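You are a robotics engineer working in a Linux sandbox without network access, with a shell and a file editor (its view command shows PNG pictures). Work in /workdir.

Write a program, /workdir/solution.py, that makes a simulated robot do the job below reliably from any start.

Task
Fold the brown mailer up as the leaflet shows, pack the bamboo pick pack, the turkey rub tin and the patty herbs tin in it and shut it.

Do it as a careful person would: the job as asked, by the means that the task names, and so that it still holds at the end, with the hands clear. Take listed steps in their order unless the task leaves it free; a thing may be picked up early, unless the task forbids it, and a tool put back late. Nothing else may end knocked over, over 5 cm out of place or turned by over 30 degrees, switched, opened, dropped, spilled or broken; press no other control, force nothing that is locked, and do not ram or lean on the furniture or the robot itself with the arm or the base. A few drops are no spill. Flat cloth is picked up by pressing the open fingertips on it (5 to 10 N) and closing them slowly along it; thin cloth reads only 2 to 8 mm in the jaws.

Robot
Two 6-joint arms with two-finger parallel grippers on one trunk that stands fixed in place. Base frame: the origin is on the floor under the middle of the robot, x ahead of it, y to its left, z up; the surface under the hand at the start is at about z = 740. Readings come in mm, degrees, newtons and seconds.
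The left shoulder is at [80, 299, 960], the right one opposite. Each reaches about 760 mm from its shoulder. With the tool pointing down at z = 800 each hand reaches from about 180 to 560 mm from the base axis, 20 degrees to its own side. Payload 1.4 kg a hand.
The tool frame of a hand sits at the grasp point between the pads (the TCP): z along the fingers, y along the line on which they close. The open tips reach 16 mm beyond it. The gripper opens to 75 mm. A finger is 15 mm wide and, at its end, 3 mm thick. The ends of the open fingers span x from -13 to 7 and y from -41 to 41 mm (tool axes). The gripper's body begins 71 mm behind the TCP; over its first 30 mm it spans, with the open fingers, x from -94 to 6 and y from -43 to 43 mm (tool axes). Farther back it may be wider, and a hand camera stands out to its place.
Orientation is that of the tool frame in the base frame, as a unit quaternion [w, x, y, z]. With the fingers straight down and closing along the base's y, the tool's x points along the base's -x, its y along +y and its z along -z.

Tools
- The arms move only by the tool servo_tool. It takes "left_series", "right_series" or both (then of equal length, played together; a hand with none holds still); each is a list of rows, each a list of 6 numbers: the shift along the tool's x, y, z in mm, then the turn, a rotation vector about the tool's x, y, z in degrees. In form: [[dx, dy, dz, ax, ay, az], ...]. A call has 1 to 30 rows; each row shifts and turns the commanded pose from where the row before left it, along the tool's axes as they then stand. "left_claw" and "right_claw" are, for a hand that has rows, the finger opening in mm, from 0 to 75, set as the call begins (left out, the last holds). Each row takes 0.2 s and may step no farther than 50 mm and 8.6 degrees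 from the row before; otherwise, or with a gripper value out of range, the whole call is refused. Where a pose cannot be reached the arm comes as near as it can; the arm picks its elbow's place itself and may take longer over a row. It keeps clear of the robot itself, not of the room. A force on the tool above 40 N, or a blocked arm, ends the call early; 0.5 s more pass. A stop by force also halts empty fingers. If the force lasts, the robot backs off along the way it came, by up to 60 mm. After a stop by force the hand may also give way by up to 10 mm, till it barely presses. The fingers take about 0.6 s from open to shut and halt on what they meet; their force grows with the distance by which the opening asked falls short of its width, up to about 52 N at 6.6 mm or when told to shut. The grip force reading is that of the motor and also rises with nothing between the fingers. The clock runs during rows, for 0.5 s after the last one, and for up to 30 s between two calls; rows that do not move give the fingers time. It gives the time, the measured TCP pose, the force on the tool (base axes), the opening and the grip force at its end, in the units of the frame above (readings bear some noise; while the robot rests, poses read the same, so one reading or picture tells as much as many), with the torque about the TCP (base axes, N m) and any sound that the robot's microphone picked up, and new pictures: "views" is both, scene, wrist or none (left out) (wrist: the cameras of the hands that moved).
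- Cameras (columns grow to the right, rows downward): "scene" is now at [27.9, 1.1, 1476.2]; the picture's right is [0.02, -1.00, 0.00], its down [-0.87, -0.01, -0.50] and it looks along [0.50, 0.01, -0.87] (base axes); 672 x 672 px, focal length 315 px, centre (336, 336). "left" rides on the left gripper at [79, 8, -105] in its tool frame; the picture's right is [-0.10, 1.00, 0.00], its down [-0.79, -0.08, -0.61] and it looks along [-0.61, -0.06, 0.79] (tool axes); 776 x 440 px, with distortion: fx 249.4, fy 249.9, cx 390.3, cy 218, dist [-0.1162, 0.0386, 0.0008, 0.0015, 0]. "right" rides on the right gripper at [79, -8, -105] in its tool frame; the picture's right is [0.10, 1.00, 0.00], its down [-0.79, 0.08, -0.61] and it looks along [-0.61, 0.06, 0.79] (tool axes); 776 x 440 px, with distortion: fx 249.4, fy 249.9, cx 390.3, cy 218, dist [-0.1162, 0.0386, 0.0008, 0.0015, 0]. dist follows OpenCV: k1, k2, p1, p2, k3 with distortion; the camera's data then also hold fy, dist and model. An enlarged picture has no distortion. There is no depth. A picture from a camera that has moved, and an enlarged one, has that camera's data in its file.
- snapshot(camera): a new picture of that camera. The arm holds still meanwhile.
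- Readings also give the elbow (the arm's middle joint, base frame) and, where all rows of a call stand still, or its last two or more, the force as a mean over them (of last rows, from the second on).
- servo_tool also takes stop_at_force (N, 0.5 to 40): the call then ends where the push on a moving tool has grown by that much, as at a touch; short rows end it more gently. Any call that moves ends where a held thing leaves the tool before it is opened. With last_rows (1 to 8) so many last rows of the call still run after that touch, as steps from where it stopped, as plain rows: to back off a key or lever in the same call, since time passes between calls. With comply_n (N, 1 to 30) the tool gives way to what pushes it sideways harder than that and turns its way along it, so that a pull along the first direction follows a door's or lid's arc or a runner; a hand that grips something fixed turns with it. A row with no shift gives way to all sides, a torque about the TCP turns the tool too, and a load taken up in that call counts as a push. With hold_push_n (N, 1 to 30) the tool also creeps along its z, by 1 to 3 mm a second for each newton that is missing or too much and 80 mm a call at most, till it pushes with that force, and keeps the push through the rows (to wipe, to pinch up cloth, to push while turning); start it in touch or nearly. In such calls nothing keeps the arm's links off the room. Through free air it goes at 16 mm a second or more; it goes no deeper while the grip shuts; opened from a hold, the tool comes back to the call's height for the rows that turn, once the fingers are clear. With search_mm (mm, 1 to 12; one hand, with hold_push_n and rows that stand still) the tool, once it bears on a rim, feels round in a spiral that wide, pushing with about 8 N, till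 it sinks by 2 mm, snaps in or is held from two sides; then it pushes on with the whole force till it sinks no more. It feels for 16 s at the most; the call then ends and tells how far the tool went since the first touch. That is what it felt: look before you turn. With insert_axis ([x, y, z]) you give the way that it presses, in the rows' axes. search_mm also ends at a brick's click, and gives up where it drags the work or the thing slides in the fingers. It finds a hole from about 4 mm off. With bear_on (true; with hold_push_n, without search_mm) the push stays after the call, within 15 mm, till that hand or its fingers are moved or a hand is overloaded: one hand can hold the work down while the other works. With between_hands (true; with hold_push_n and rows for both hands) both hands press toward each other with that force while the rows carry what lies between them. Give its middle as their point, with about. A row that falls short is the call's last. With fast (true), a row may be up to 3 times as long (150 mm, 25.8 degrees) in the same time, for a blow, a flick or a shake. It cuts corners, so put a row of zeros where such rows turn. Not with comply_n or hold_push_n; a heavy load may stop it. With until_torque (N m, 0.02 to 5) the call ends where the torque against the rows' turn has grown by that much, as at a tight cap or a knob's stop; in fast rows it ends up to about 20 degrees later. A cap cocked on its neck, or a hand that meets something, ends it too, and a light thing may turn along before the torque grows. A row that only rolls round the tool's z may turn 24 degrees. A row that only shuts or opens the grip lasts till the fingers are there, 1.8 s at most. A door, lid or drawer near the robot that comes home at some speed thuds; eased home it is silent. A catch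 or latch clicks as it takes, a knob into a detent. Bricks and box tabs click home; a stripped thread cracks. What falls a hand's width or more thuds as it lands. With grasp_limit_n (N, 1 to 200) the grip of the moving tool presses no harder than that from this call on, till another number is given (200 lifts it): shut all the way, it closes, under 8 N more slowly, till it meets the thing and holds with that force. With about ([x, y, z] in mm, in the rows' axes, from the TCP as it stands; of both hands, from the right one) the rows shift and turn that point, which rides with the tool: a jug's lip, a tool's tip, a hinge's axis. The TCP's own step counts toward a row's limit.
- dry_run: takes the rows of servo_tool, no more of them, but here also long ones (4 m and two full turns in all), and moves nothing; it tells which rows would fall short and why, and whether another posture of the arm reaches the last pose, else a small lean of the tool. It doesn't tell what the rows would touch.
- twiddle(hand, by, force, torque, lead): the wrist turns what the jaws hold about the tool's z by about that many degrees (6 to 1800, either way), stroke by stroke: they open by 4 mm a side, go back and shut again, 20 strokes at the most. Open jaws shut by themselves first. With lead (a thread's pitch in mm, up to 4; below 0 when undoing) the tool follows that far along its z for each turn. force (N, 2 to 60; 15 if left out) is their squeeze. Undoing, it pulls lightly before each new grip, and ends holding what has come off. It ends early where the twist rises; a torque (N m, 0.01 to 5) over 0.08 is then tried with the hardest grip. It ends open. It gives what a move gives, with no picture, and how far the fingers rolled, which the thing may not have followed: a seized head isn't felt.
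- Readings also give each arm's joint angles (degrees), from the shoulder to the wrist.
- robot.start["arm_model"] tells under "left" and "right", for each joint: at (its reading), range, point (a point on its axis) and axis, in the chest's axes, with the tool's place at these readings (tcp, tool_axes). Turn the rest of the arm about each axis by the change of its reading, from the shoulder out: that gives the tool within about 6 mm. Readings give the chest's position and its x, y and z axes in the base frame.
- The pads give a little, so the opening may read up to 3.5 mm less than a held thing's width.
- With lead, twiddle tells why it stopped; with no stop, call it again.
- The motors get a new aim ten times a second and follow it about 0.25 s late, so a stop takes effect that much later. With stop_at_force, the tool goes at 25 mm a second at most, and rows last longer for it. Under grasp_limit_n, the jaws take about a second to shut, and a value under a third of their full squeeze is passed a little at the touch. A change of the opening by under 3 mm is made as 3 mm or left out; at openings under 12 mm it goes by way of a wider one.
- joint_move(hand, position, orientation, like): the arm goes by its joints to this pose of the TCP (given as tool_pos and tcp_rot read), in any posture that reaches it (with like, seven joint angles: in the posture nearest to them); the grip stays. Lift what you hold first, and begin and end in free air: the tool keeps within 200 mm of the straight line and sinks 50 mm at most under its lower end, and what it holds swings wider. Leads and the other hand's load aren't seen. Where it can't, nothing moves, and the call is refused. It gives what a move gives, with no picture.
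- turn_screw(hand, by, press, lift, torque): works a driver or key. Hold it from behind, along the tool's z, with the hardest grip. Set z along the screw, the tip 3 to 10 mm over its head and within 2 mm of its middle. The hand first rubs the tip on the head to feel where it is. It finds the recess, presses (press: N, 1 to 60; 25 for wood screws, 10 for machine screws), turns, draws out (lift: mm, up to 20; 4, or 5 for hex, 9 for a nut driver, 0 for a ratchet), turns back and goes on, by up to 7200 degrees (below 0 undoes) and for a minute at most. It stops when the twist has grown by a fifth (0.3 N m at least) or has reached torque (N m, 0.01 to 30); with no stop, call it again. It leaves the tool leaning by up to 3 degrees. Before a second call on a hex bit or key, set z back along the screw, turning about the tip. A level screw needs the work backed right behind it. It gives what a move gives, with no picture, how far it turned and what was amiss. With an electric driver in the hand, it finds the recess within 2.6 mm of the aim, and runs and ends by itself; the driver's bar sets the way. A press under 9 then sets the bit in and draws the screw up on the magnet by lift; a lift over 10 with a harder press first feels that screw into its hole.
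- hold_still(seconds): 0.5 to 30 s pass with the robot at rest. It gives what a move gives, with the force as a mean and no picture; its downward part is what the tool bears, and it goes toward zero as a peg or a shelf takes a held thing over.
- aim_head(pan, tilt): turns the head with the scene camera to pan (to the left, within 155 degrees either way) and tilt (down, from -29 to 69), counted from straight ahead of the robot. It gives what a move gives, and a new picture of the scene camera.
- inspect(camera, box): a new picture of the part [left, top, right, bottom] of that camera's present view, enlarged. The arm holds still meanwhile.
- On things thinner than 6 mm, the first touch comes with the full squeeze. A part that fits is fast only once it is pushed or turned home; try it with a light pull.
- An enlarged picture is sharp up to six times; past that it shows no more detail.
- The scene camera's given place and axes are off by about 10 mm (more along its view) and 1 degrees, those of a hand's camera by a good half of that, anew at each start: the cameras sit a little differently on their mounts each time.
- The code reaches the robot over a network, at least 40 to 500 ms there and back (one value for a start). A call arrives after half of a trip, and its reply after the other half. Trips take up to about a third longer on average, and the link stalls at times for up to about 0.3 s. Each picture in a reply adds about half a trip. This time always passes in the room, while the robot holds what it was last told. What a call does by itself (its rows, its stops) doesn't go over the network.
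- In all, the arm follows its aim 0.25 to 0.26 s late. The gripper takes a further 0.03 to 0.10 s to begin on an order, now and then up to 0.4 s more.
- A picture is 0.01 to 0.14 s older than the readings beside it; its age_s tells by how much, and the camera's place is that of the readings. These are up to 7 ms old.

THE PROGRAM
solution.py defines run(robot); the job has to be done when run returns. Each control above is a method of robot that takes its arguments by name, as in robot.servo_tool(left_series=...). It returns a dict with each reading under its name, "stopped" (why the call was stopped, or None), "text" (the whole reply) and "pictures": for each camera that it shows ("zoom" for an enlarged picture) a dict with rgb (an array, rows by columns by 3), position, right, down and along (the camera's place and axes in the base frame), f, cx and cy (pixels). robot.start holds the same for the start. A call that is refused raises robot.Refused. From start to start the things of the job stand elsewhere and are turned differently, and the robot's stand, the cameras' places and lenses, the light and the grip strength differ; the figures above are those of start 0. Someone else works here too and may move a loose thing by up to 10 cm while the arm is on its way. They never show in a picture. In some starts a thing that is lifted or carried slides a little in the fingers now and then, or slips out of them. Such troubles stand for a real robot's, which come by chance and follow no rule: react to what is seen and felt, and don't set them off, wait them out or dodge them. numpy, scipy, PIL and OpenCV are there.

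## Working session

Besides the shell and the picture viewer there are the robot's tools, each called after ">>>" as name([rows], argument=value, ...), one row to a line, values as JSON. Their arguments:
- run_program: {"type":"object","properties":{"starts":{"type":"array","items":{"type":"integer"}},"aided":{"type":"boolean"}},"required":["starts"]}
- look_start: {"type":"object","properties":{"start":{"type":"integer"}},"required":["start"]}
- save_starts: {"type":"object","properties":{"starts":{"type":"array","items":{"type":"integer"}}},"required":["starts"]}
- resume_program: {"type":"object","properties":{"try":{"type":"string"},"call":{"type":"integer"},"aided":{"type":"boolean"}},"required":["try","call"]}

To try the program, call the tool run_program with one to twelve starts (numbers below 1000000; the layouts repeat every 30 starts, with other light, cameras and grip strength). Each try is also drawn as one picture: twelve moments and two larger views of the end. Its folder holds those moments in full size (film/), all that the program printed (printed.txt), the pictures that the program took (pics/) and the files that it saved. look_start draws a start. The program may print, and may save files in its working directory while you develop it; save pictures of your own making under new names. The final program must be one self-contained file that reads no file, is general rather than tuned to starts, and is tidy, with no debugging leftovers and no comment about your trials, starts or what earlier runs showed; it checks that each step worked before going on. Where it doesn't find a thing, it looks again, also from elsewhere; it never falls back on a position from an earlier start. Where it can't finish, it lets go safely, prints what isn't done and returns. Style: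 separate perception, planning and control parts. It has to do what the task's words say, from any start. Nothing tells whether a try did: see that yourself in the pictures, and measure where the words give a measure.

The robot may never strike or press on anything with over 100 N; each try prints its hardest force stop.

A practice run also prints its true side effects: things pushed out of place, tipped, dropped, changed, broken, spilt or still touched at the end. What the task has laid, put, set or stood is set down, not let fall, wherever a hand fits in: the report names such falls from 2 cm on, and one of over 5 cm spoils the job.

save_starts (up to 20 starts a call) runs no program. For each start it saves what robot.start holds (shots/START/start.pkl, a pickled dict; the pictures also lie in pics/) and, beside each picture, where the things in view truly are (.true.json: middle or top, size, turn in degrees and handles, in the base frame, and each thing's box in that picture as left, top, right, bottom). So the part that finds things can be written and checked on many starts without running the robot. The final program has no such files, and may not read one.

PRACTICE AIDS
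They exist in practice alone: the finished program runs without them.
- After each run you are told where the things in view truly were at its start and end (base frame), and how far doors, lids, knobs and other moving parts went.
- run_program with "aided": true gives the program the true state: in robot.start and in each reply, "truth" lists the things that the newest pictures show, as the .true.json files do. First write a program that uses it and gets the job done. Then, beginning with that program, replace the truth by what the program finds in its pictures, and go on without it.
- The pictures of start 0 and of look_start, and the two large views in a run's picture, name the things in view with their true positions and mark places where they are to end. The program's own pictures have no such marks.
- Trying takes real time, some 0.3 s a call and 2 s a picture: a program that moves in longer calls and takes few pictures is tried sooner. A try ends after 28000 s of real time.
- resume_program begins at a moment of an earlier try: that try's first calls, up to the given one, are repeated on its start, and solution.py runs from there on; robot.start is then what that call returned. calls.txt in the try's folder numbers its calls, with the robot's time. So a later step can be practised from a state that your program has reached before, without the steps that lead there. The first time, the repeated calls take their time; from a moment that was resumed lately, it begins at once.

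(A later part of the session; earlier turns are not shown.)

```bash
cd /workdir && cat src/44_folds.py
```

```text
# ======================================================================================
# Planning: the folds
# ======================================================================================

class Pry:
    """Lifting a flap that lies flat, by the friction of one open finger on its cut edge."""

    OPENING = 30.0

    def __init__(self, mailer, hand, crease, panel, edge, back):
        self.mailer, self.crease, self.panel = mailer, crease, panel
        self.side = side_of(hand)
        self.edge = np.array([self.side * edge[0], edge[1], 1.0])
        self.radius = edge[0] - abs(PANELS[crease].pivot[0])
        self.rotation = attitude(mailer, hand, 14, back, 90)
        self.corner = np.array([6.0 if back > 3 else 0.0, -self.side * self.OPENING / 2, TIP[2] + 1])

    def aim(self, angle, offset, press=0.0, lift=0.0):
        """The finger at an offset (inward, backward, up) from the edge, pressing on it and lifting it."""
        state = self.mailer.folded({self.crease: angle})
        place = state.point(self.panel, *(self.edge + np.array(offset) * [-self.side, 1, 1]))
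        return Aim(tool_at(place, self.rotation, self.corner),
                   state.direction(self.panel, -self.side * press, 0, lift), self.corner)

    def offset_of(self, tool, angle=0.0):
        frame = self.mailer.folded({self.crease: angle}).frame(self.panel)
        return (carry(inverse(frame) @ tool, self.corner) - self.edge) * [-self.side, 1, 1]


BACK_WALL_ROLL = [(15, 42, 12), (30, 40, 2), (45, 35, -10), (60, 28, -20), (75, 20, -28), (90, 10, -33), (102, 3, -36)]


def wing_grip(mailer, back, wing, heading, push=0.0, weight=0.0, depth=30, lid=None):
    """The left hand on the left wing, with the back wall at an angle."""
    state = mailer.folded({"back": back, "lid": np.clip(back / 4, 0, 5) if lid is None else lid, "wing-": wing})
    return grip(state, "wing-", (depth - 141.8, 182), heading, -1, state.direction("lid", 0, 0, push) + weight * DOWN)


def floor_press(mailer, force=0.0, pull=(0, 0, 0)):
    """The right hand's shut fingers on the floor, clear of the lid as it comes over."""
    return touch(mailer.point("floor", 60, -25, CARD), attitude(mailer, "right", 30, 25, 2), DOWN, force * (DOWN + pull))


def lid_rest(mailer):
    """The right hand's shut fingers on the lid of the flat blank."""
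    return touch(mailer.point("lid", 40, 150, CARD), attitude(mailer, "right", 15, 25, 45), DOWN)


class WingHold:
    """The left hand's grip on the left wing as it was seen, and the aims that put the mailer into other states."""

    def __init__(self, mailer, tool):
        self.seat = inverse(mailer.frame("wing-")) @ tool

    def aim(self, mailer, back, lid, wing, weight=0.0, push=0.0):
        state = mailer.folded({"back": back, "lid": lid, "wing-": wing})
        return Aim(state.frame("wing-") @ self.seat, state.direction("lid", 0, 0, push) + weight * DOWN)


def back_press(mailer, back, force=0.0, gap=0.0):
    """The right hand's shut fingers on the outside of the back wall, which already leans over the floor."""
    state = mailer.folded({"back": back})
    normal = state.direction("back", 0, 0, 1)
    return touch(state.point("back", 62, 110, -gap), attitude(mailer, "right", 14, -2, 30), normal,
                 force * unit(normal + 2 * DOWN))


def wall_grip(mailer, hand, weight=0.0):
    """A hand on its own half of the front wall, leaning out of the other hand's way.  It bears on the crease."""
    side = side_of(hand)
    tool = grip(mailer, "front", (side * 54, -93), 90 + side * 30, -side).tool
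    return Aim(tool, weight * DOWN, carry(inverse(tool), mailer.point("floor", side * 45, -HALF_DEPTH, 0)))


def heeling(mailer, hand, tilt, weight):
    """The hand on the front wall heels the mailer over and so folds the far side's crease against the table."""
    side = side_of(other(hand))
    state = mailer.heeled(side, tilt)
    tool = wall_grip(state, hand).tool
    return Aim(tool, weight * DOWN, carry(inverse(tool), state.point("outer" + SIDES[side], side * 155, 0, 0)))


class Sweep:
    """Folding a panel with the shut fingers on its outer face.

    `leanings` holds the hand's attitude for a few angles of the crease, `torques` what the crease takes (N mm).
    """

    def __init__(self, mailer, hand, crease, spot, leanings, torques, weight=0.0):
        self.mailer, self.hand, self.crease, self.weight = mailer, hand, crease, weight
        self.spot = np.array([side_of(hand) * spot[0], spot[1]])
        self.leanings, self.torques = leanings, torques
        self.start = mailer.angles[crease]
        panel = PANELS[crease]
        self.radius = np.linalg.norm(np.cross(panel.axis, [*self.spot, CARD / 2] - panel.pivot))

    def aim(self, angle, force=0.0, gap=0.0):
        state = self.mailer.folded({self.crease: angle})
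        normal = state.direction(self.crease, 0, 0, 1)
        rotation = attitude(self.mailer, self.hand, *between(self.leanings, angle))
        return touch(state.point(self.crease, *self.spot, -gap), rotation, normal,
                     force * normal + min(force, self.weight) * DOWN)

    def force(self, angle):
        """A crease that has been folded before gives easily up to the angle of that fold."""
        share = np.clip((angle - self.start) / (11 + 0.8 * max(self.start, 0)), 0, 1)
        return share * between(self.torques, angle)[0] / self.radius

    def lag(self, angle, tool):
        """By how many degrees the fingers are short of an angle."""
        aim, normal = self.aim(angle), self.mailer.folded({self.crease: angle}).direction(self.crease, 0, 0, 1)
        return np.degrees((carry(aim.tool, aim.point) - carry(tool, aim.point)) @ normal / self.radius)


def ear_sweep(mailer, hand, wall):
    if wall == "front":
        spot, leanings = (139, -79), [(-15, 15, 36, 0), (45, 33, 25, 45), (100, 40, 12, 80), (170, 28, 0, 90)]
    else:
        spot, leanings = (139, 74), [(15, 54, -8, 100), (40, 54, 0, 100), (60, 54, 16, 95), (80, 46, 24, 60),
                                     (100, 38, 22, 20), (120, 32, 16, -10), (160, 28, 22, -10)]
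    return Sweep(mailer, hand, f"{wall}_ear{SIDES[side_of(hand)]}", spot, leanings, [(0, 90)], 1.0 * (wall == "back"))


def ear_grip(mailer, hand, force=0.0):
    """The fingers on both faces of a back ear, by which the back wall is pulled upright."""
    side = side_of(hand)
    ear = "back_ear" + SIDES[side]
    tool = grip(mailer, ear, (side * 127, 92), -90 - side * 38, side).tool
    return Aim(tool, force * unit(mailer.direction("back", 0, -1, 1)))


class Roll:
    """Raising a side wall, rolling its inner wall over the ears, and pinching the two together."""

    OPENING = 75.0
    REACH = 22.0

    def __init__(self, mailer, hand):
        self.mailer, self.hand, self.side = mailer, hand, side_of(hand)
        self.outer, self.rim, self.inner = (kind + SIDES[self.side] for kind in ("outer", "rim", "inner"))
        self.far_finger = np.array([0.0, self.side * (self.OPENING / 2 + 1.5), TIP[2]])

    def state(self, raised, rolled=0.0):
        rim = min(0.7 * rolled, 90)
        return self.mailer.folded({self.outer: raised, self.rim: rim, self.inner: rolled - rim})

    def raising(self, angle, force=0.0, gap=0.0):
        """The shut fingers under the end of the inner wall."""
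        state, slope = self.state(angle), max(angle, 62.0)
        along = self.mailer.direction("floor", self.side * cos(slope), 0, sin(slope))
        normal = self.mailer.direction("floor", -self.side * sin(slope), 0, cos(slope))
        place = state.point(self.inner, self.side * 230.2, 0, 0) - self.REACH * along - gap * normal
        push = state.direction(self.inner, -self.side * np.tan(np.radians(max(slope - angle - 20, 0))), 0, 1)
        return touch(place, attitude(self.mailer, self.hand, *between([(45, 40, 10), (90, 25, 22)], angle), 90), normal,
                     force * push)

    def rolling(self, angle):
        """The far one of the open fingers on the inner wall.  It drags toward the wall's end, so that the rim folds."""
        state, lever = self.state(90, angle), between([(45, 26), (130, 42)], angle)[0]
        rotation = attitude(self.mailer, self.hand, *between([(45, 10), (90, 0)], angle), 28, 90)
        return Aim(tool_at(state.point(self.inner, self.side * (168 + lever), 0, -1), rotation, self.far_finger),
                   125 / lever * state.direction(self.inner, self.side * 0.6, 0, 1), self.far_finger)

    def straddling(self, height, force=0.0):
        """The fingers on both sides of the double wall."""
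        place = self.mailer.point("floor", self.side * 95, 0, height)
        return Aim(tool_at(place, attitude(self.mailer, self.hand, 0, 28, 90)), force * DOWN)


class LidHand:
    """A hand that lies level at a side edge of the lid, with one finger before the lid and one behind."""

    ALONG = 174.0
    LEVER = 38.0
    LOOSE = 15.5

    def __init__(self, hand):
        self.side = side_of(hand)
        self.wing = "wing" + SIDES[self.side]

    def on_lid(self, mailer, weight=0.0):
        """The fingers on both faces of the lid, over its flat wing.  They bear on its hinge."""
        tool = grip(mailer, "lid", (self.side * 64, self.ALONG), 90 + 110 * self.side, self.side).tool
        return Aim(tool, weight * DOWN, carry(inverse(tool), mailer.point("lid", self.side * 45, 119.5, CARD / 2)))

    def on_tuck(self, mailer, weight=0.0):
        """The fingers on both faces of the tuck flap.  They bear on its crease."""
        tool = grip(mailer, "tuck", (self.side * 66, 257), 90 + 110 * self.side, -self.side).tool
        return Aim(tool, weight * DOWN, carry(inverse(tool), mailer.point("lid", self.side * 45, 229, CARD / 2)))

    def on_edge(self, mailer, weight=0.0, inward=0.0):
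        """The fingers loosely round the lid and its wing; a wing that is pinched flat would keep too sharp a fold."""
        return Aim(shifted(self.on_lid(mailer).tool, mailer.direction("lid", 0, 0, (self.LOOSE - CARD) / 2)),
                   weight * DOWN + mailer.direction("lid", -self.side * inward, 0, 0))

    def folding(self, mailer, angle, force=0.0, gap=0.0):
        """The front one of the wide open fingers on the outside of the wing."""
        state, finger = mailer.folded({self.wing: angle}), [0, self.side * (39 + 1.5 * cos(angle)), TIP[2]]
        place = state.point(self.wing, self.side * (WING_X + self.LEVER), self.ALONG, -gap)
        return Aim(tool_at(place, self.on_lid(state).tool[:3, :3], finger), state.direction(self.wing, 0, 0, force), finger)


def tuck_sweep(mailer):
    leanings = [(slope - mailer.angles["lid"], inward, back, 0)
                for slope, inward, back in ((10, 35, -20), (53, 35, 0), (113, 35, 15), (173, 30, 42))]
    return Sweep(mailer, "left", "tuck", (25, 268), leanings, [(0, 250)])


def jog(mailer, y, height=35):
    """The left hand's shut fingers behind the mailer."""
    return tool_at(mailer.point("floor", 0, y, height), attitude(mailer, "left", 45, -8, 0))


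def lid_press(mailer, force=0.0, gap=0.0):
    """The left hand's shut fingers on top of the lid, near its front edge."""
    normal = mailer.direction("lid", 0, 0, 1)
    return touch(mailer.point("lid", -10, 214, -gap), attitude(mailer, "left", 20, 8, 20), normal, force * normal)
```

>>> run_program(starts=[54,55,56,57,58,59])

```text
start 54: the program ran to its end; ended at 804 s after 551 calls; force stops 0; side effects: none; picture: runs/069_start54/film.png
truly, at the start (base frame, mm): brown mailer middle [454.0, -99.0, 741.0], turned 49.0 degrees; bamboo pick pack middle [587.0, -289.0, 749.0], turned 0.0 degrees; brown mailer inside top [451.0, -97.0, 743.0], turned 49.0 degrees; turkey rub tin middle [626.0, 165.0, 750.0], turned 104.0 degrees; patty herbs tin middle [361.0, 288.0, 750.0], turned -160.0 degrees; brown mailer left back ear middle [309.0, -133.0, 741.0], turned to 0.0 degrees (shut 90.0, open 0.0); brown mailer left outer wall middle [368.0, -197.0, 741.0], turned to -0.0 degrees (shut 90.0, open 0.0); brown mailer left wall top middle [345.0, -224.0, 741.0], turned to 0.0 degrees (shut 90.0, open 0.0); brown mailer tuck flap middle [260.0, 69.0, 741.0], turned to -0.0 degrees (shut 90.0, open 0.0); brown mailer left lid wing middle [249.0, -68.0, 741.0], turned to 0.0 degrees (shut 90.0, open 0.0); brown mailer left inner wall middle [323.0, -250.0, 741.0], turned to 0.0 degrees (shut 90.0, open 0.0); brown mailer lid middle [322.0, 15.0, 741.0], turned to -0.0 degrees (shut 90.0, open 0.0); brown mailer back wall middle [387.0, -41.0, 741.0], turned to -0.0 degrees (shut 90.0, open 0.0); brown mailer right lid wing middle [394.0, 99.0, 741.0], turned to 0.0 degrees (shut 90.0, open 0.0); brown mailer left front ear middle [440.0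, -247.0, 741.0], turned to -0.0 degrees (shut 90.0, open 0.0); brown mailer front wall middle [520.0, -157.0, 741.0], turned to 0.0 degrees (shut 90.0, open 0.0)
truly, at the end (base frame, mm): brown mailer right wall top middle [475.0, -101.0, 805.0], turned to 79.9 degrees (shut 90.0, open 0.0); brown mailer right outer wall middle [475.0, -104.0, 773.0], turned to 89.6 degrees (shut 90.0, open 0.0); brown mailer right inner wall middle [476.0, -97.0, 775.0], turned to 99.3 degrees (shut 90.0, open 0.0); brown mailer left wall top middle [482.0, 89.0, 805.0], turned to 80.2 degrees (shut 90.0, open 0.0); brown mailer right lid wing middle [477.0, -87.0, 780.0], turned to 103.3 degrees (shut 90.0, open 0.0); brown mailer left outer wall middle [482.0, 93.0, 773.0], turned to 89.6 degrees (shut 90.0, open 0.0); brown mailer left inner wall middle [482.0, 86.0, 775.0], turned to 99.0 degrees (shut 90.0, open 0.0); brown mailer left lid wing middle [483.0, 76.0, 780.0], turned to 102.7 degrees (shut 90.0, open 0.0)
truly, parts that move: brown mailer left back ear turns from 90 (shut) to 0 (open) degrees: 0 at the start, -38.1 to 160.9 on the way, 89.5 at the end; brown mailer left outer wall turns from 90 (shut) to 0 (open) degrees: -0 at the start, -0 to 90.4 on the way, 89.6 at the end; brown mailer left wall top turns from 90 (shut) to 0 (open) degrees: 0 at the start, 0 to 97.9 on the way, 80.2 at the end; brown mailer tuck flap turns from 90 (shut) to 0 (open) degrees: -0 at the start, -1.3 to 115.2 on the way, 88.2 at the end; brown mailer left lid wing turns from 90 (shut) to 0 (open) degrees: 0 at the start, -12.2 to 172 on the way, 102.7 at the end; brown mailer left inner wall turns from 90 (shut) to 0 (open) degrees: 0 at the start, 0 to 108.9 on the way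, 99 at the end; brown mailer lid turns from 90 (shut) to 0 (open) degrees: -0 at the start, -30.3 to 91.4 on the way, 91.4 at the end; brown mailer back wall turns from 90 (shut) to 0 (open) degrees: -0 at the start, -0 to 151 on the way, 91 at the end
The mailer is folded, packed and shut.

start 55: the program ran to its end; ended at 729 s after 485 calls; force stops 0; side effects: none; picture: runs/069_start55/film.png
truly, at the start (base frame, mm): brown mailer middle [448.0, 130.0, 741.0], turned -117.0 degrees; bamboo pick pack middle [669.0, -246.0, 749.0], turned 119.0 degrees; brown mailer inside top [452.0, 128.0, 743.0], turned -117.0 degrees; turkey rub tin middle [379.0, 426.0, 750.0], turned -96.0 degrees; patty herbs tin middle [550.0, 410.0, 750.0], turned 114.0 degrees; brown mailer right inner wall middle [359.0, -48.0, 741.0], turned to 0.0 degrees (shut 90.0, open 0.0); brown mailer right front ear middle [317.0, 62.0, 741.0], turned to -0.0 degrees (shut 90.0, open 0.0); brown mailer right wall top middle [374.0, -17.0, 741.0], turned to 0.0 degrees (shut 90.0, open 0.0); brown mailer left front ear middle [425.0, 276.0, 741.0], turned to -0.0 degrees (shut 90.0, open 0.0); brown mailer right outer wall middle [390.0, 14.0, 741.0], turned to -0.0 degrees (shut 90.0, open 0.0); brown mailer left wall top middle [522.0, 277.0, 741.0], turned to 0.0 degrees (shut 90.0, open 0.0); brown mailer left inner wall middle [538.0, 308.0, 741.0], turned to 0.0 degrees (shut 90.0, open 0.0); brown mailer left outer wall middle [507.0, 246.0, 741.0], turned to -0.0 degrees (shut 90.0, open 0.0); brown mailer right back ear middle [472.0, -16.0, 741.0], turned to 0.0 degrees (shut 90.0, open 0.0); brown mailer front wall middle [370.0, 169.0, 741.0],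 turned to 0.0 degrees (shut 90.0, open 0.0); brown mailer back wall middle [527.0, 91.0, 741.0], turned to -0.0 degrees (shut 90.0, open 0.0)
truly, at the end (base frame, mm): brown mailer right wall top middle [473.0, -78.0, 805.0], turned to 81.6 degrees (shut 90.0, open 0.0); brown mailer left wall top middle [474.0, 113.0, 805.0], turned to 80.8 degrees (shut 90.0, open 0.0); brown mailer right outer wall middle [472.0, -81.0, 773.0], turned to 89.6 degrees (shut 90.0, open 0.0); brown mailer right inner wall middle [473.0, -74.0, 775.0], turned to 97.6 degrees (shut 90.0, open 0.0); brown mailer left outer wall middle [474.0, 116.0, 773.0], turned to 89.6 degrees (shut 90.0, open 0.0); brown mailer right lid wing middle [474.0, -64.0, 780.0], turned to 103.3 degrees (shut 90.0, open 0.0); brown mailer left inner wall middle [474.0, 109.0, 775.0], turned to 98.4 degrees (shut 90.0, open 0.0); brown mailer left lid wing middle [475.0, 99.0, 780.0], turned to 102.7 degrees (shut 90.0, open 0.0)
truly, parts that move: brown mailer right inner wall turns from 90 (shut) to 0 (open) degrees: 0 at the start, 0 to 107.9 on the way, 97.6 at the end; brown mailer right front ear turns from 90 (shut) to 0 (open) degrees: -0 at the start, -0 to 166.5 on the way, 89.5 at the end; brown mailer right wall top turns from 90 (shut) to 0 (open) degrees: 0 at the start, -0.1 to 93.5 on the way, 81.6 at the end; brown mailer left front ear turns from 90 (shut) to 0 (open) degrees: -0 at the start, -0 to 168.6 on the way, 89.5 at the end; brown mailer right outer wall turns from 90 (shut) to 0 (open) degrees: -0 at the start, -0 to 90.4 on the way, 89.6 at the end; brown mailer left wall top turns from 90 (shut) to 0 (open) degrees: 0 at the start, 0 to 98.1 on the way, 80.8 at the end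; brown mailer left inner wall turns from 90 (shut) to 0 (open) degrees: 0 at the start, 0 to 108.1 on the way, 98.4 at the end; brown mailer left outer wall turns from 90 (shut) to 0 (open) degrees: -0 at the start, -0.1 to 90.4 on the way, 89.6 at the end
The mailer is folded, packed and shut.

start 56: the program ran to its end; ended at 927 s after 500 calls; force stops 0; side effects: none; picture: runs/069_start56/film.png
truly, at the start (base frame, mm): brown mailer middle [448.0, -113.0, 741.0], turned -15.0 degrees; bamboo pick pack middle [305.0, -414.0, 749.0], turned -23.0 degrees; brown mailer inside top [449.0, -109.0, 743.0], turned -15.0 degrees; turkey rub tin middle [384.0, 294.0, 750.0], turned 89.0 degrees; patty herbs tin middle [283.0, 72.0, 750.0], turned -152.0 degrees; brown mailer left front ear middle [310.0, -166.0, 741.0], turned to -0.0 degrees (shut 90.0, open 0.0); brown mailer left lid wing middle [387.0, 84.0, 741.0], turned to 0.0 degrees (shut 90.0, open 0.0); brown mailer front wall middle [426.0, -198.0, 741.0], turned to 0.0 degrees (shut 90.0, open 0.0); brown mailer left back ear middle [355.0, 2.0, 741.0], turned to 0.0 degrees (shut 90.0, open 0.0); brown mailer left outer wall middle [323.0, -80.0, 741.0], turned to -0.0 degrees (shut 90.0, open 0.0); brown mailer left wall top middle [289.0, -71.0, 741.0], turned to 0.0 degrees (shut 90.0, open 0.0); brown mailer left inner wall middle [256.0, -62.0, 741.0], turned to 0.0 degrees (shut 90.0, open 0.0); brown mailer lid middle [493.0, 55.0, 741.0], turned to -0.0 degrees (shut 90.0, open 0.0); brown mailer back wall middle [471.0, -28.0, 741.0], turned to -0.0 degrees (shut 90.0, open 0.0); brown mailer tuck flap middle [515.0, 135.0, 741.0], turned to -0.0 degrees (shut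 90.0, open 0.0); brown mailer right front ear middle [542.0, -228.0, 741.0], turned to -0.0 degrees (shut 90.0, open 0.0)
truly, at the end (base frame, mm): brown mailer right wall top middle [479.0, -96.0, 805.0], turned to 80.2 degrees (shut 90.0, open 0.0); brown mailer left wall top middle [474.0, 95.0, 805.0], turned to 81.5 degrees (shut 90.0, open 0.0); brown mailer right outer wall middle [479.0, -99.0, 773.0], turned to 89.6 degrees (shut 90.0, open 0.0); brown mailer right inner wall middle [479.0, -92.0, 775.0], turned to 99.0 degrees (shut 90.0, open 0.0); brown mailer left outer wall middle [474.0, 98.0, 773.0], turned to 89.6 degrees (shut 90.0, open 0.0); brown mailer right lid wing middle [479.0, -82.0, 780.0], turned to 103.3 degrees (shut 90.0, open 0.0); brown mailer left inner wall middle [474.0, 91.0, 775.0], turned to 97.8 degrees (shut 90.0, open 0.0); brown mailer left lid wing middle [476.0, 81.0, 780.0], turned to 103.1 degrees (shut 90.0, open 0.0)
truly, parts that move: brown mailer left front ear turns from 90 (shut) to 0 (open) degrees: -0 at the start, -0 to 165.4 on the way, 89.5 at the end; brown mailer left lid wing turns from 90 (shut) to 0 (open) degrees: 0 at the start, -17.1 to 172 on the way, 103.1 at the end; brown mailer front wall turns from 90 (shut) to 0 (open) degrees: 0 at the start, 0 to 91.2 on the way, 89.3 at the end; brown mailer left back ear turns from 90 (shut) to 0 (open) degrees: 0 at the start, -56.9 to 159.7 on the way, 89.5 at the end; brown mailer left outer wall turns from 90 (shut) to 0 (open) degrees: -0 at the start, -0 to 90.4 on the way, 89.6 at the end; brown mailer left wall top turns from 90 (shut) to 0 (open) degrees: 0 at the start, 0 to 98.1 on the way, 81.5 at the end; brown mailer left inner wall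 turns from 90 (shut) to 0 (open) degrees: 0 at the start, 0 to 109.5 on the way, 97.8 at the end; brown mailer lid turns from 90 (shut) to 0 (open) degrees: -0 at the start, -36.1 to 91.4 on the way, 91.4 at the end
The mailer is folded, packed and shut.

start 57: the program ran to its end; ended at 709 s after 491 calls; force stops 0; side effects: none; picture: runs/069_start57/film.png
truly, at the start (base frame, mm): brown mailer middle [473.0, -37.0, 741.0], turned -111.0 degrees; bamboo pick pack middle [568.0, -327.0, 749.0], turned 41.0 degrees; brown mailer inside top [476.0, -38.0, 743.0], turned -111.0 degrees; turkey rub tin middle [489.0, 278.0, 750.0], turned -2.0 degrees; patty herbs tin middle [673.0, 229.0, 750.0], turned 8.0 degrees; brown mailer right front ear middle [348.0, -117.0, 741.0], turned to -0.0 degrees (shut 90.0, open 0.0); brown mailer right wall top middle [413.0, -190.0, 741.0], turned to 0.0 degrees (shut 90.0, open 0.0); brown mailer right inner wall middle [400.0, -222.0, 741.0], turned to 0.0 degrees (shut 90.0, open 0.0); brown mailer right outer wall middle [425.0, -158.0, 741.0], turned to -0.0 degrees (shut 90.0, open 0.0); brown mailer front wall middle [391.0, -5.0, 741.0], turned to 0.0 degrees (shut 90.0, open 0.0); brown mailer right back ear middle [510.0, -180.0, 741.0], turned to 0.0 degrees (shut 90.0, open 0.0); brown mailer back wall middle [555.0, -69.0, 741.0], turned to -0.0 degrees (shut 90.0, open 0.0); brown mailer left front ear middle [436.0, 107.0, 741.0], turned to -0.0 degrees (shut 90.0, open 0.0); brown mailer right lid wing middle [595.0, -203.0, 741.0], turned to 0.0 degrees (shut 90.0, open 0.0); brown mailer left outer wall middle [520.0, 84.0, 741.0], turned to -0.0 degrees (shut 90.0, open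 0.0); brown mailer lid middle [635.0, -100.0, 741.0], turned to -0.0 degrees (shut 90.0, open 0.0)
truly, at the end (base frame, mm): brown mailer right wall top middle [473.0, -105.0, 805.0], turned to 80.7 degrees (shut 90.0, open 0.0); brown mailer left wall top middle [480.0, 86.0, 805.0], turned to 80.3 degrees (shut 90.0, open 0.0); brown mailer right outer wall middle [473.0, -108.0, 773.0], turned to 89.6 degrees (shut 90.0, open 0.0); brown mailer left outer wall middle [480.0, 89.0, 773.0], turned to 89.6 degrees (shut 90.0, open 0.0); brown mailer right inner wall middle [473.0, -101.0, 775.0], turned to 98.6 degrees (shut 90.0, open 0.0); brown mailer left inner wall middle [479.0, 82.0, 775.0], turned to 98.9 degrees (shut 90.0, open 0.0); brown mailer right lid wing middle [474.0, -91.0, 780.0], turned to 103.3 degrees (shut 90.0, open 0.0); brown mailer left lid wing middle [480.0, 72.0, 779.0], turned to 102.6 degrees (shut 90.0, open 0.0)
truly, parts that move: brown mailer right front ear turns from 90 (shut) to 0 (open) degrees: -0 at the start, -0 to 163 on the way, 89.5 at the end; brown mailer right wall top turns from 90 (shut) to 0 (open) degrees: 0 at the start, 0 to 94.4 on the way, 80.7 at the end; brown mailer right inner wall turns from 90 (shut) to 0 (open) degrees: 0 at the start, 0 to 106.3 on the way, 98.6 at the end; brown mailer right outer wall turns from 90 (shut) to 0 (open) degrees: -0 at the start, -0 to 90.4 on the way, 89.6 at the end; brown mailer front wall turns from 90 (shut) to 0 (open) degrees: 0 at the start, 0 to 90.9 on the way, 89.3 at the end; brown mailer right back ear turns from 90 (shut) to 0 (open) degrees: 0 at the start, -46.1 to 159.6 on the way, 89.5 at the end; brown mailer back wall turns from 90 (shut) to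 0 (open) degrees: -0 at the start, -0 to 153.4 on the way, 91 at the end; brown mailer left front ear turns from 90 (shut) to 0 (open) degrees: -0 at the start, -0 to 166.6 on the way, 89.5 at the end
The mailer is folded, packed and shut.

start 58: the program ran to its end; ended at 755 s after 509 calls; force stops 0; side effects: none; picture: runs/069_start58/film.png
truly, at the start (base frame, mm): brown mailer middle [480.0, -184.0, 741.0], turned -17.0 degrees; bamboo pick pack middle [472.0, -413.0, 749.0], turned -5.0 degrees; brown mailer inside top [481.0, -180.0, 743.0], turned -17.0 degrees; turkey rub tin middle [510.0, 186.0, 750.0], turned 139.0 degrees; patty herbs tin middle [324.0, 172.0, 750.0], turned -38.0 degrees; brown mailer left front ear middle [340.0, -232.0, 741.0], turned to -0.0 degrees (shut 90.0, open 0.0); brown mailer left outer wall middle [356.0, -146.0, 741.0], turned to -0.0 degrees (shut 90.0, open 0.0); brown mailer left wall top middle [322.0, -136.0, 741.0], turned to -0.0 degrees (shut 90.0, open 0.0); brown mailer left inner wall middle [290.0, -126.0, 741.0], turned to 0.0 degrees (shut 90.0, open 0.0); brown mailer left lid wing middle [425.0, 16.0, 741.0], turned to 0.0 degrees (shut 90.0, open 0.0); brown mailer left back ear middle [390.0, -66.0, 741.0], turned to 0.0 degrees (shut 90.0, open 0.0); brown mailer front wall middle [454.0, -268.0, 741.0], turned to 0.0 degrees (shut 90.0, open 0.0); brown mailer back wall middle [506.0, -99.0, 741.0], turned to -0.0 degrees (shut 90.0, open 0.0); brown mailer lid middle [531.0, -17.0, 741.0], turned to -0.0 degrees (shut 90.0, open 0.0); brown mailer right front ear middle [570.0, -302.0, 741.0], turned to -0.0 degrees (shut 90.0, open 0.0); brown mailer tuck flap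 middle [555.0, 62.0, 741.0], turned to -0.0 degrees (shut 90.0, open 0.0)
truly, at the end (base frame, mm): brown mailer right wall top middle [486.0, -91.0, 805.0], turned to 80.5 degrees (shut 90.0, open 0.0); brown mailer left wall top middle [485.0, 100.0, 805.0], turned to 80.4 degrees (shut 90.0, open 0.0); brown mailer right outer wall middle [486.0, -94.0, 773.0], turned to 89.6 degrees (shut 90.0, open 0.0); brown mailer right inner wall middle [486.0, -87.0, 775.0], turned to 98.8 degrees (shut 90.0, open 0.0); brown mailer left outer wall middle [485.0, 103.0, 773.0], turned to 89.6 degrees (shut 90.0, open 0.0); brown mailer right lid wing middle [487.0, -77.0, 780.0], turned to 103.3 degrees (shut 90.0, open 0.0); brown mailer left inner wall middle [485.0, 96.0, 775.0], turned to 98.8 degrees (shut 90.0, open 0.0); brown mailer left lid wing middle [486.0, 86.0, 780.0], turned to 102.7 degrees (shut 90.0, open 0.0)
truly, parts that move: brown mailer left front ear turns from 90 (shut) to 0 (open) degrees: -0 at the start, -0 to 165.1 on the way, 89.5 at the end; brown mailer left outer wall turns from 90 (shut) to 0 (open) degrees: -0 at the start, -0 to 90.4 on the way, 89.6 at the end; brown mailer left wall top turns from 90 (shut) to 0 (open) degrees: -0 at the start, -0 to 92.2 on the way, 80.4 at the end; brown mailer left inner wall turns from 90 (shut) to 0 (open) degrees: 0 at the start, 0 to 110.4 on the way, 98.8 at the end; brown mailer left lid wing turns from 90 (shut) to 0 (open) degrees: 0 at the start, -17 to 172 on the way, 102.7 at the end; brown mailer left back ear turns from 90 (shut) to 0 (open) degrees: 0 at the start, -48.9 to 156.9 on the way, 89.5 at the end; brown mailer front wall turns from 90 (shut) to 0 (open) degrees: 0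 at the start, 0 to 90.8 on the way, 89.4 at the end; brown mailer back wall turns from 90 (shut) to 0 (open) degrees: -0 at the start, -0 to 153.9 on the way, 91 at the end
The mailer is folded, packed and shut.

start 59: the program ran to its end; ended at 757 s after 502 calls; force stops 0; side effects: none; picture: runs/069_start59/film.png
truly, at the start (base frame, mm): brown mailer middle [495.0, -77.0, 741.0], turned -40.0 degrees; bamboo pick pack middle [289.0, -156.0, 749.0], turned 100.0 degrees; brown mailer inside top [498.0, -74.0, 743.0], turned -40.0 degrees; turkey rub tin middle [280.0, 379.0, 750.0], turned -31.0 degrees; patty herbs tin middle [473.0, 387.0, 750.0], turned 28.0 degrees; brown mailer left front ear middle [348.0, -65.0, 741.0], turned to -0.0 degrees (shut 90.0, open 0.0); brown mailer left outer wall middle [396.0, 7.0, 741.0], turned to -0.0 degrees (shut 90.0, open 0.0); brown mailer left wall top middle [370.0, 30.0, 741.0], turned to 0.0 degrees (shut 90.0, open 0.0); brown mailer front wall middle [438.0, -144.0, 741.0], turned to 0.0 degrees (shut 90.0, open 0.0); brown mailer left inner wall middle [344.0, 52.0, 741.0], turned to 0.0 degrees (shut 90.0, open 0.0); brown mailer left back ear middle [460.0, 67.0, 741.0], turned to 0.0 degrees (shut 90.0, open 0.0); brown mailer back wall middle [553.0, -10.0, 741.0], turned to -0.0 degrees (shut 90.0, open 0.0); brown mailer right front ear middle [530.0, -221.0, 741.0], turned to -0.0 degrees (shut 90.0, open 0.0); brown mailer right outer wall middle [594.0, -162.0, 741.0], turned to -0.0 degrees (shut 90.0, open 0.0); brown mailer left lid wing middle [525.0, 127.0, 741.0], turned to 0.0 degrees (shut 90.0, open 0.0); brown mailer right wall top middle [621.0, -184.0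, 741.0], turned to 0.0 degrees (shut 90.0, open 0.0)
truly, at the end (base frame, mm): brown mailer middle [473.0, -10.0, 741.0], turned -91.0 degrees; brown mailer right wall top middle [471.0, -106.0, 805.0], turned to 79.6 degrees (shut 90.0, open 0.0); brown mailer left wall top middle [476.0, 85.0, 805.0], turned to 80.4 degrees (shut 90.0, open 0.0); brown mailer right outer wall middle [471.0, -109.0, 773.0], turned to 89.7 degrees (shut 90.0, open 0.0); brown mailer right inner wall middle [471.0, -102.0, 775.0], turned to 99.6 degrees (shut 90.0, open 0.0); brown mailer left outer wall middle [476.0, 88.0, 773.0], turned to 89.6 degrees (shut 90.0, open 0.0); brown mailer right lid wing middle [472.0, -92.0, 780.0], turned to 103.3 degrees (shut 90.0, open 0.0); brown mailer left inner wall middle [476.0, 81.0, 775.0], turned to 98.8 degrees (shut 90.0, open 0.0); brown mailer left lid wing middle [476.0, 71.0, 780.0], turned to 102.8 degrees (shut 90.0, open 0.0)
truly, parts that move: brown mailer left front ear turns from 90 (shut) to 0 (open) degrees: -0 at the start, -0 to 168.5 on the way, 89.5 at the end; brown mailer left outer wall turns from 90 (shut) to 0 (open) degrees: -0 at the start, -0 to 90.4 on the way, 89.6 at the end; brown mailer left wall top turns from 90 (shut) to 0 (open) degrees: 0 at the start, 0 to 98.1 on the way, 80.4 at the end; brown mailer front wall turns from 90 (shut) to 0 (open) degrees: 0 at the start, 0 to 90.5 on the way, 89.2 at the end; brown mailer left inner wall turns from 90 (shut) to 0 (open) degrees: 0 at the start, 0 to 108.2 on the way, 98.8 at the end; brown mailer left back ear turns from 90 (shut) to 0 (open) degrees: 0 at the start, -37.2 to 159.8 on the way, 89.5 at the end; brown mailer back wall turns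 from 90 (shut) to 0 (open) degrees: -0 at the start, -0 to 150.6 on the way, 91.1 at the end; brown mailer right front ear turns from 90 (shut) to 0 (open) degrees: -0 at the start, -0 to 165.1 on the way, 89.5 at the end
The mailer is folded, packed and shut.
```

```bash
cd /workdir && cmp solution.py old/solution_v1.py && echo "solution = v1"; for s in 54 55 56 57 58 59; do echo "== $s"; cat runs/069_start$s/printed.txt | tail -5; grep -c "left the tool" runs/069_start$s/calls.txt; done; ls runs/069_start54/film; cat tools/mont.py
```

```text
solution = v1
== 54
The mailer is folded, packed and shut.
0
== 55
The mailer is folded, packed and shut.
0
== 56
The mailer is folded, packed and shut.
0
== 57
The mailer is folded, packed and shut.
0
== 58
The mailer is folded, packed and shut.
0
== 59
The mailer is folded, packed and shut.
0
00_0s.png
01_49s.png
02_72s.png
03_109s.png
04_158s.png
05_205s.png
06_288s.png
07_376s.png
08_465s.png
09_576s.png
10_681s.png
11_804s.png
import sys
from PIL import Image, ImageDraw
import os
cols=int(sys.argv[1]); w=int(sys.argv[2]); fs=sys.argv[3:]
ims=[Image.open(f).convert('RGB') for f in fs]
ims=[im.resize((w,int(im.height*w/im.width)),Image.LANCZOS) for im in ims]
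rows=[ims[i:i+cols] for i in range(0,len(ims),cols)]
H=[max(i.height for i in r) for r in rows]
W=Image.new('RGB',(cols*w,sum(H)))
k=0
for j,r in enumerate(rows):
    for i,im in enumerate(r):
        ImageDraw.Draw(im).text((3,3),os.path.basename(fs[k])[:-4],fill=(255,255,0)); k+=1
        W.paste(im,(i*w,sum(H[:j])))
W.save('/tmp/a.png')
```

View /workdir/runs/069_start54/film.png

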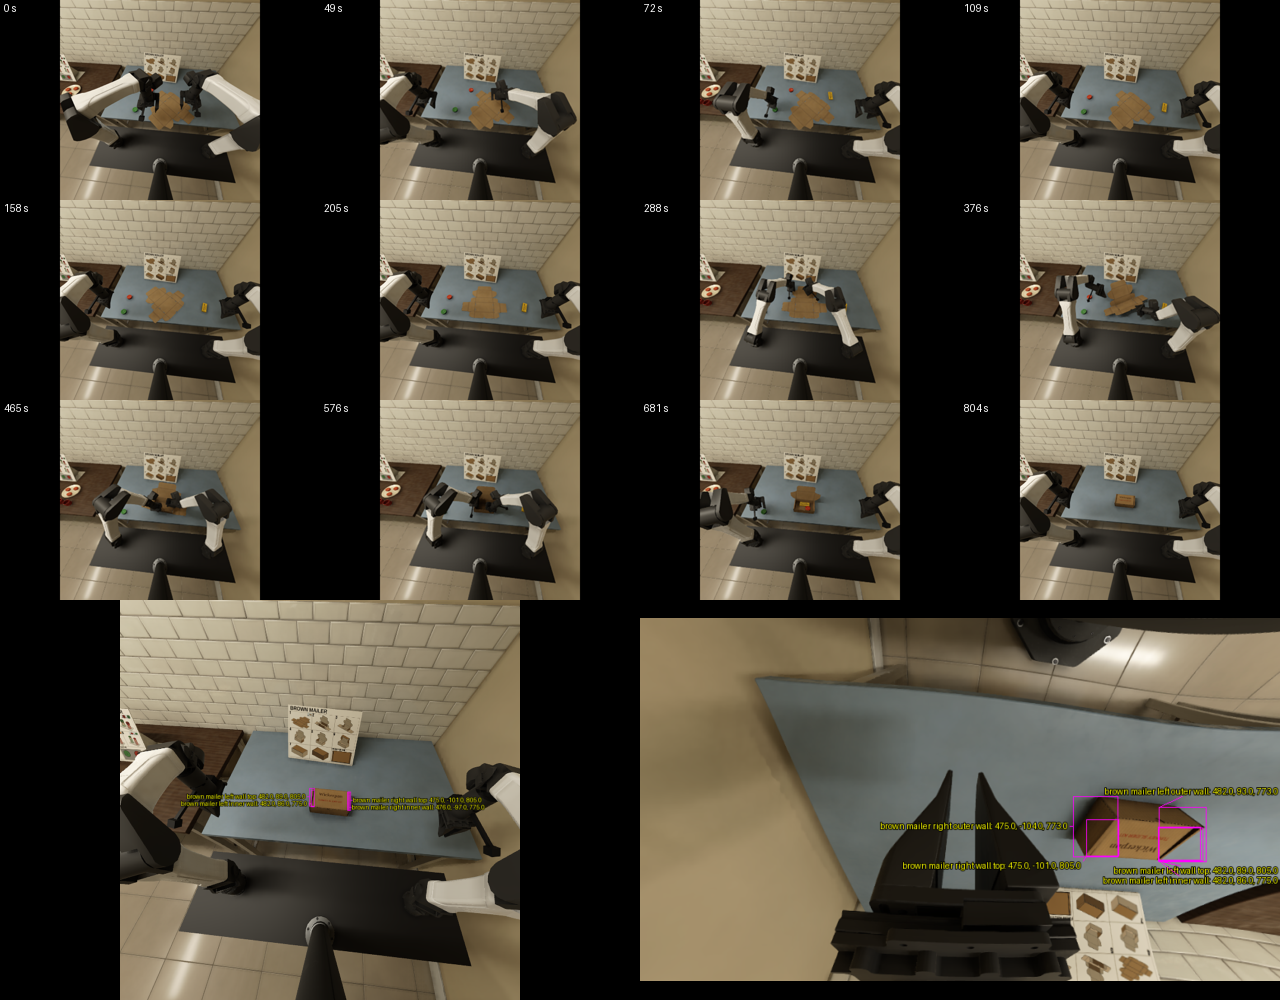

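```bash
cd /workdir && ls runs/069_start54/pics | tail -30; tail -5 runs/069_start54/calls.txt | cut -c1-250; for s in 54 55 56 57 58 59; do grep -ic "stopped\|slip\|left the" runs/069_start$s/calls.txt; done
```

```text
567_left.json
567_left.png
568_right.json
568_right.png
569_zoom.json
569_zoom.png
573_left.json
573_left.png
574_right.json
574_right.png
575_zoom.json
575_zoom.png
581_left.json
581_left.png
582_right.json
582_right.png
583_zoom.json
583_zoom.png
589_left.json
589_left.png
590_right.json
590_right.png
591_zoom.json
591_zoom.png
596_left.json
596_left.png
597_right.json
597_right.png
598_zoom.json
598_zoom.png
547 799.4 s servo_tool
548 799.5 s snapshot
549 799.7 s snapshot
550 799.9 s inspect
551 803.8 s servo_tool
0
0
0
0
0
0
```

```bash
cd /workdir && fs=""; for s in 54 55 56 57 58 59; do z=($(ls runs/069_start$s/pics/*_zoom.png)); n=${#z[@]}; cp ${z[$((n-8))]} /tmp/s${s}_packed.png; cp ${z[$((n-1))]} /tmp/s${s}_end.png; fs="$fs /tmp/s${s}_packed.png /tmp/s${s}_end.png"; done; python3 tools/mont.py 4 400 $fs
```

```text
(no output)
```

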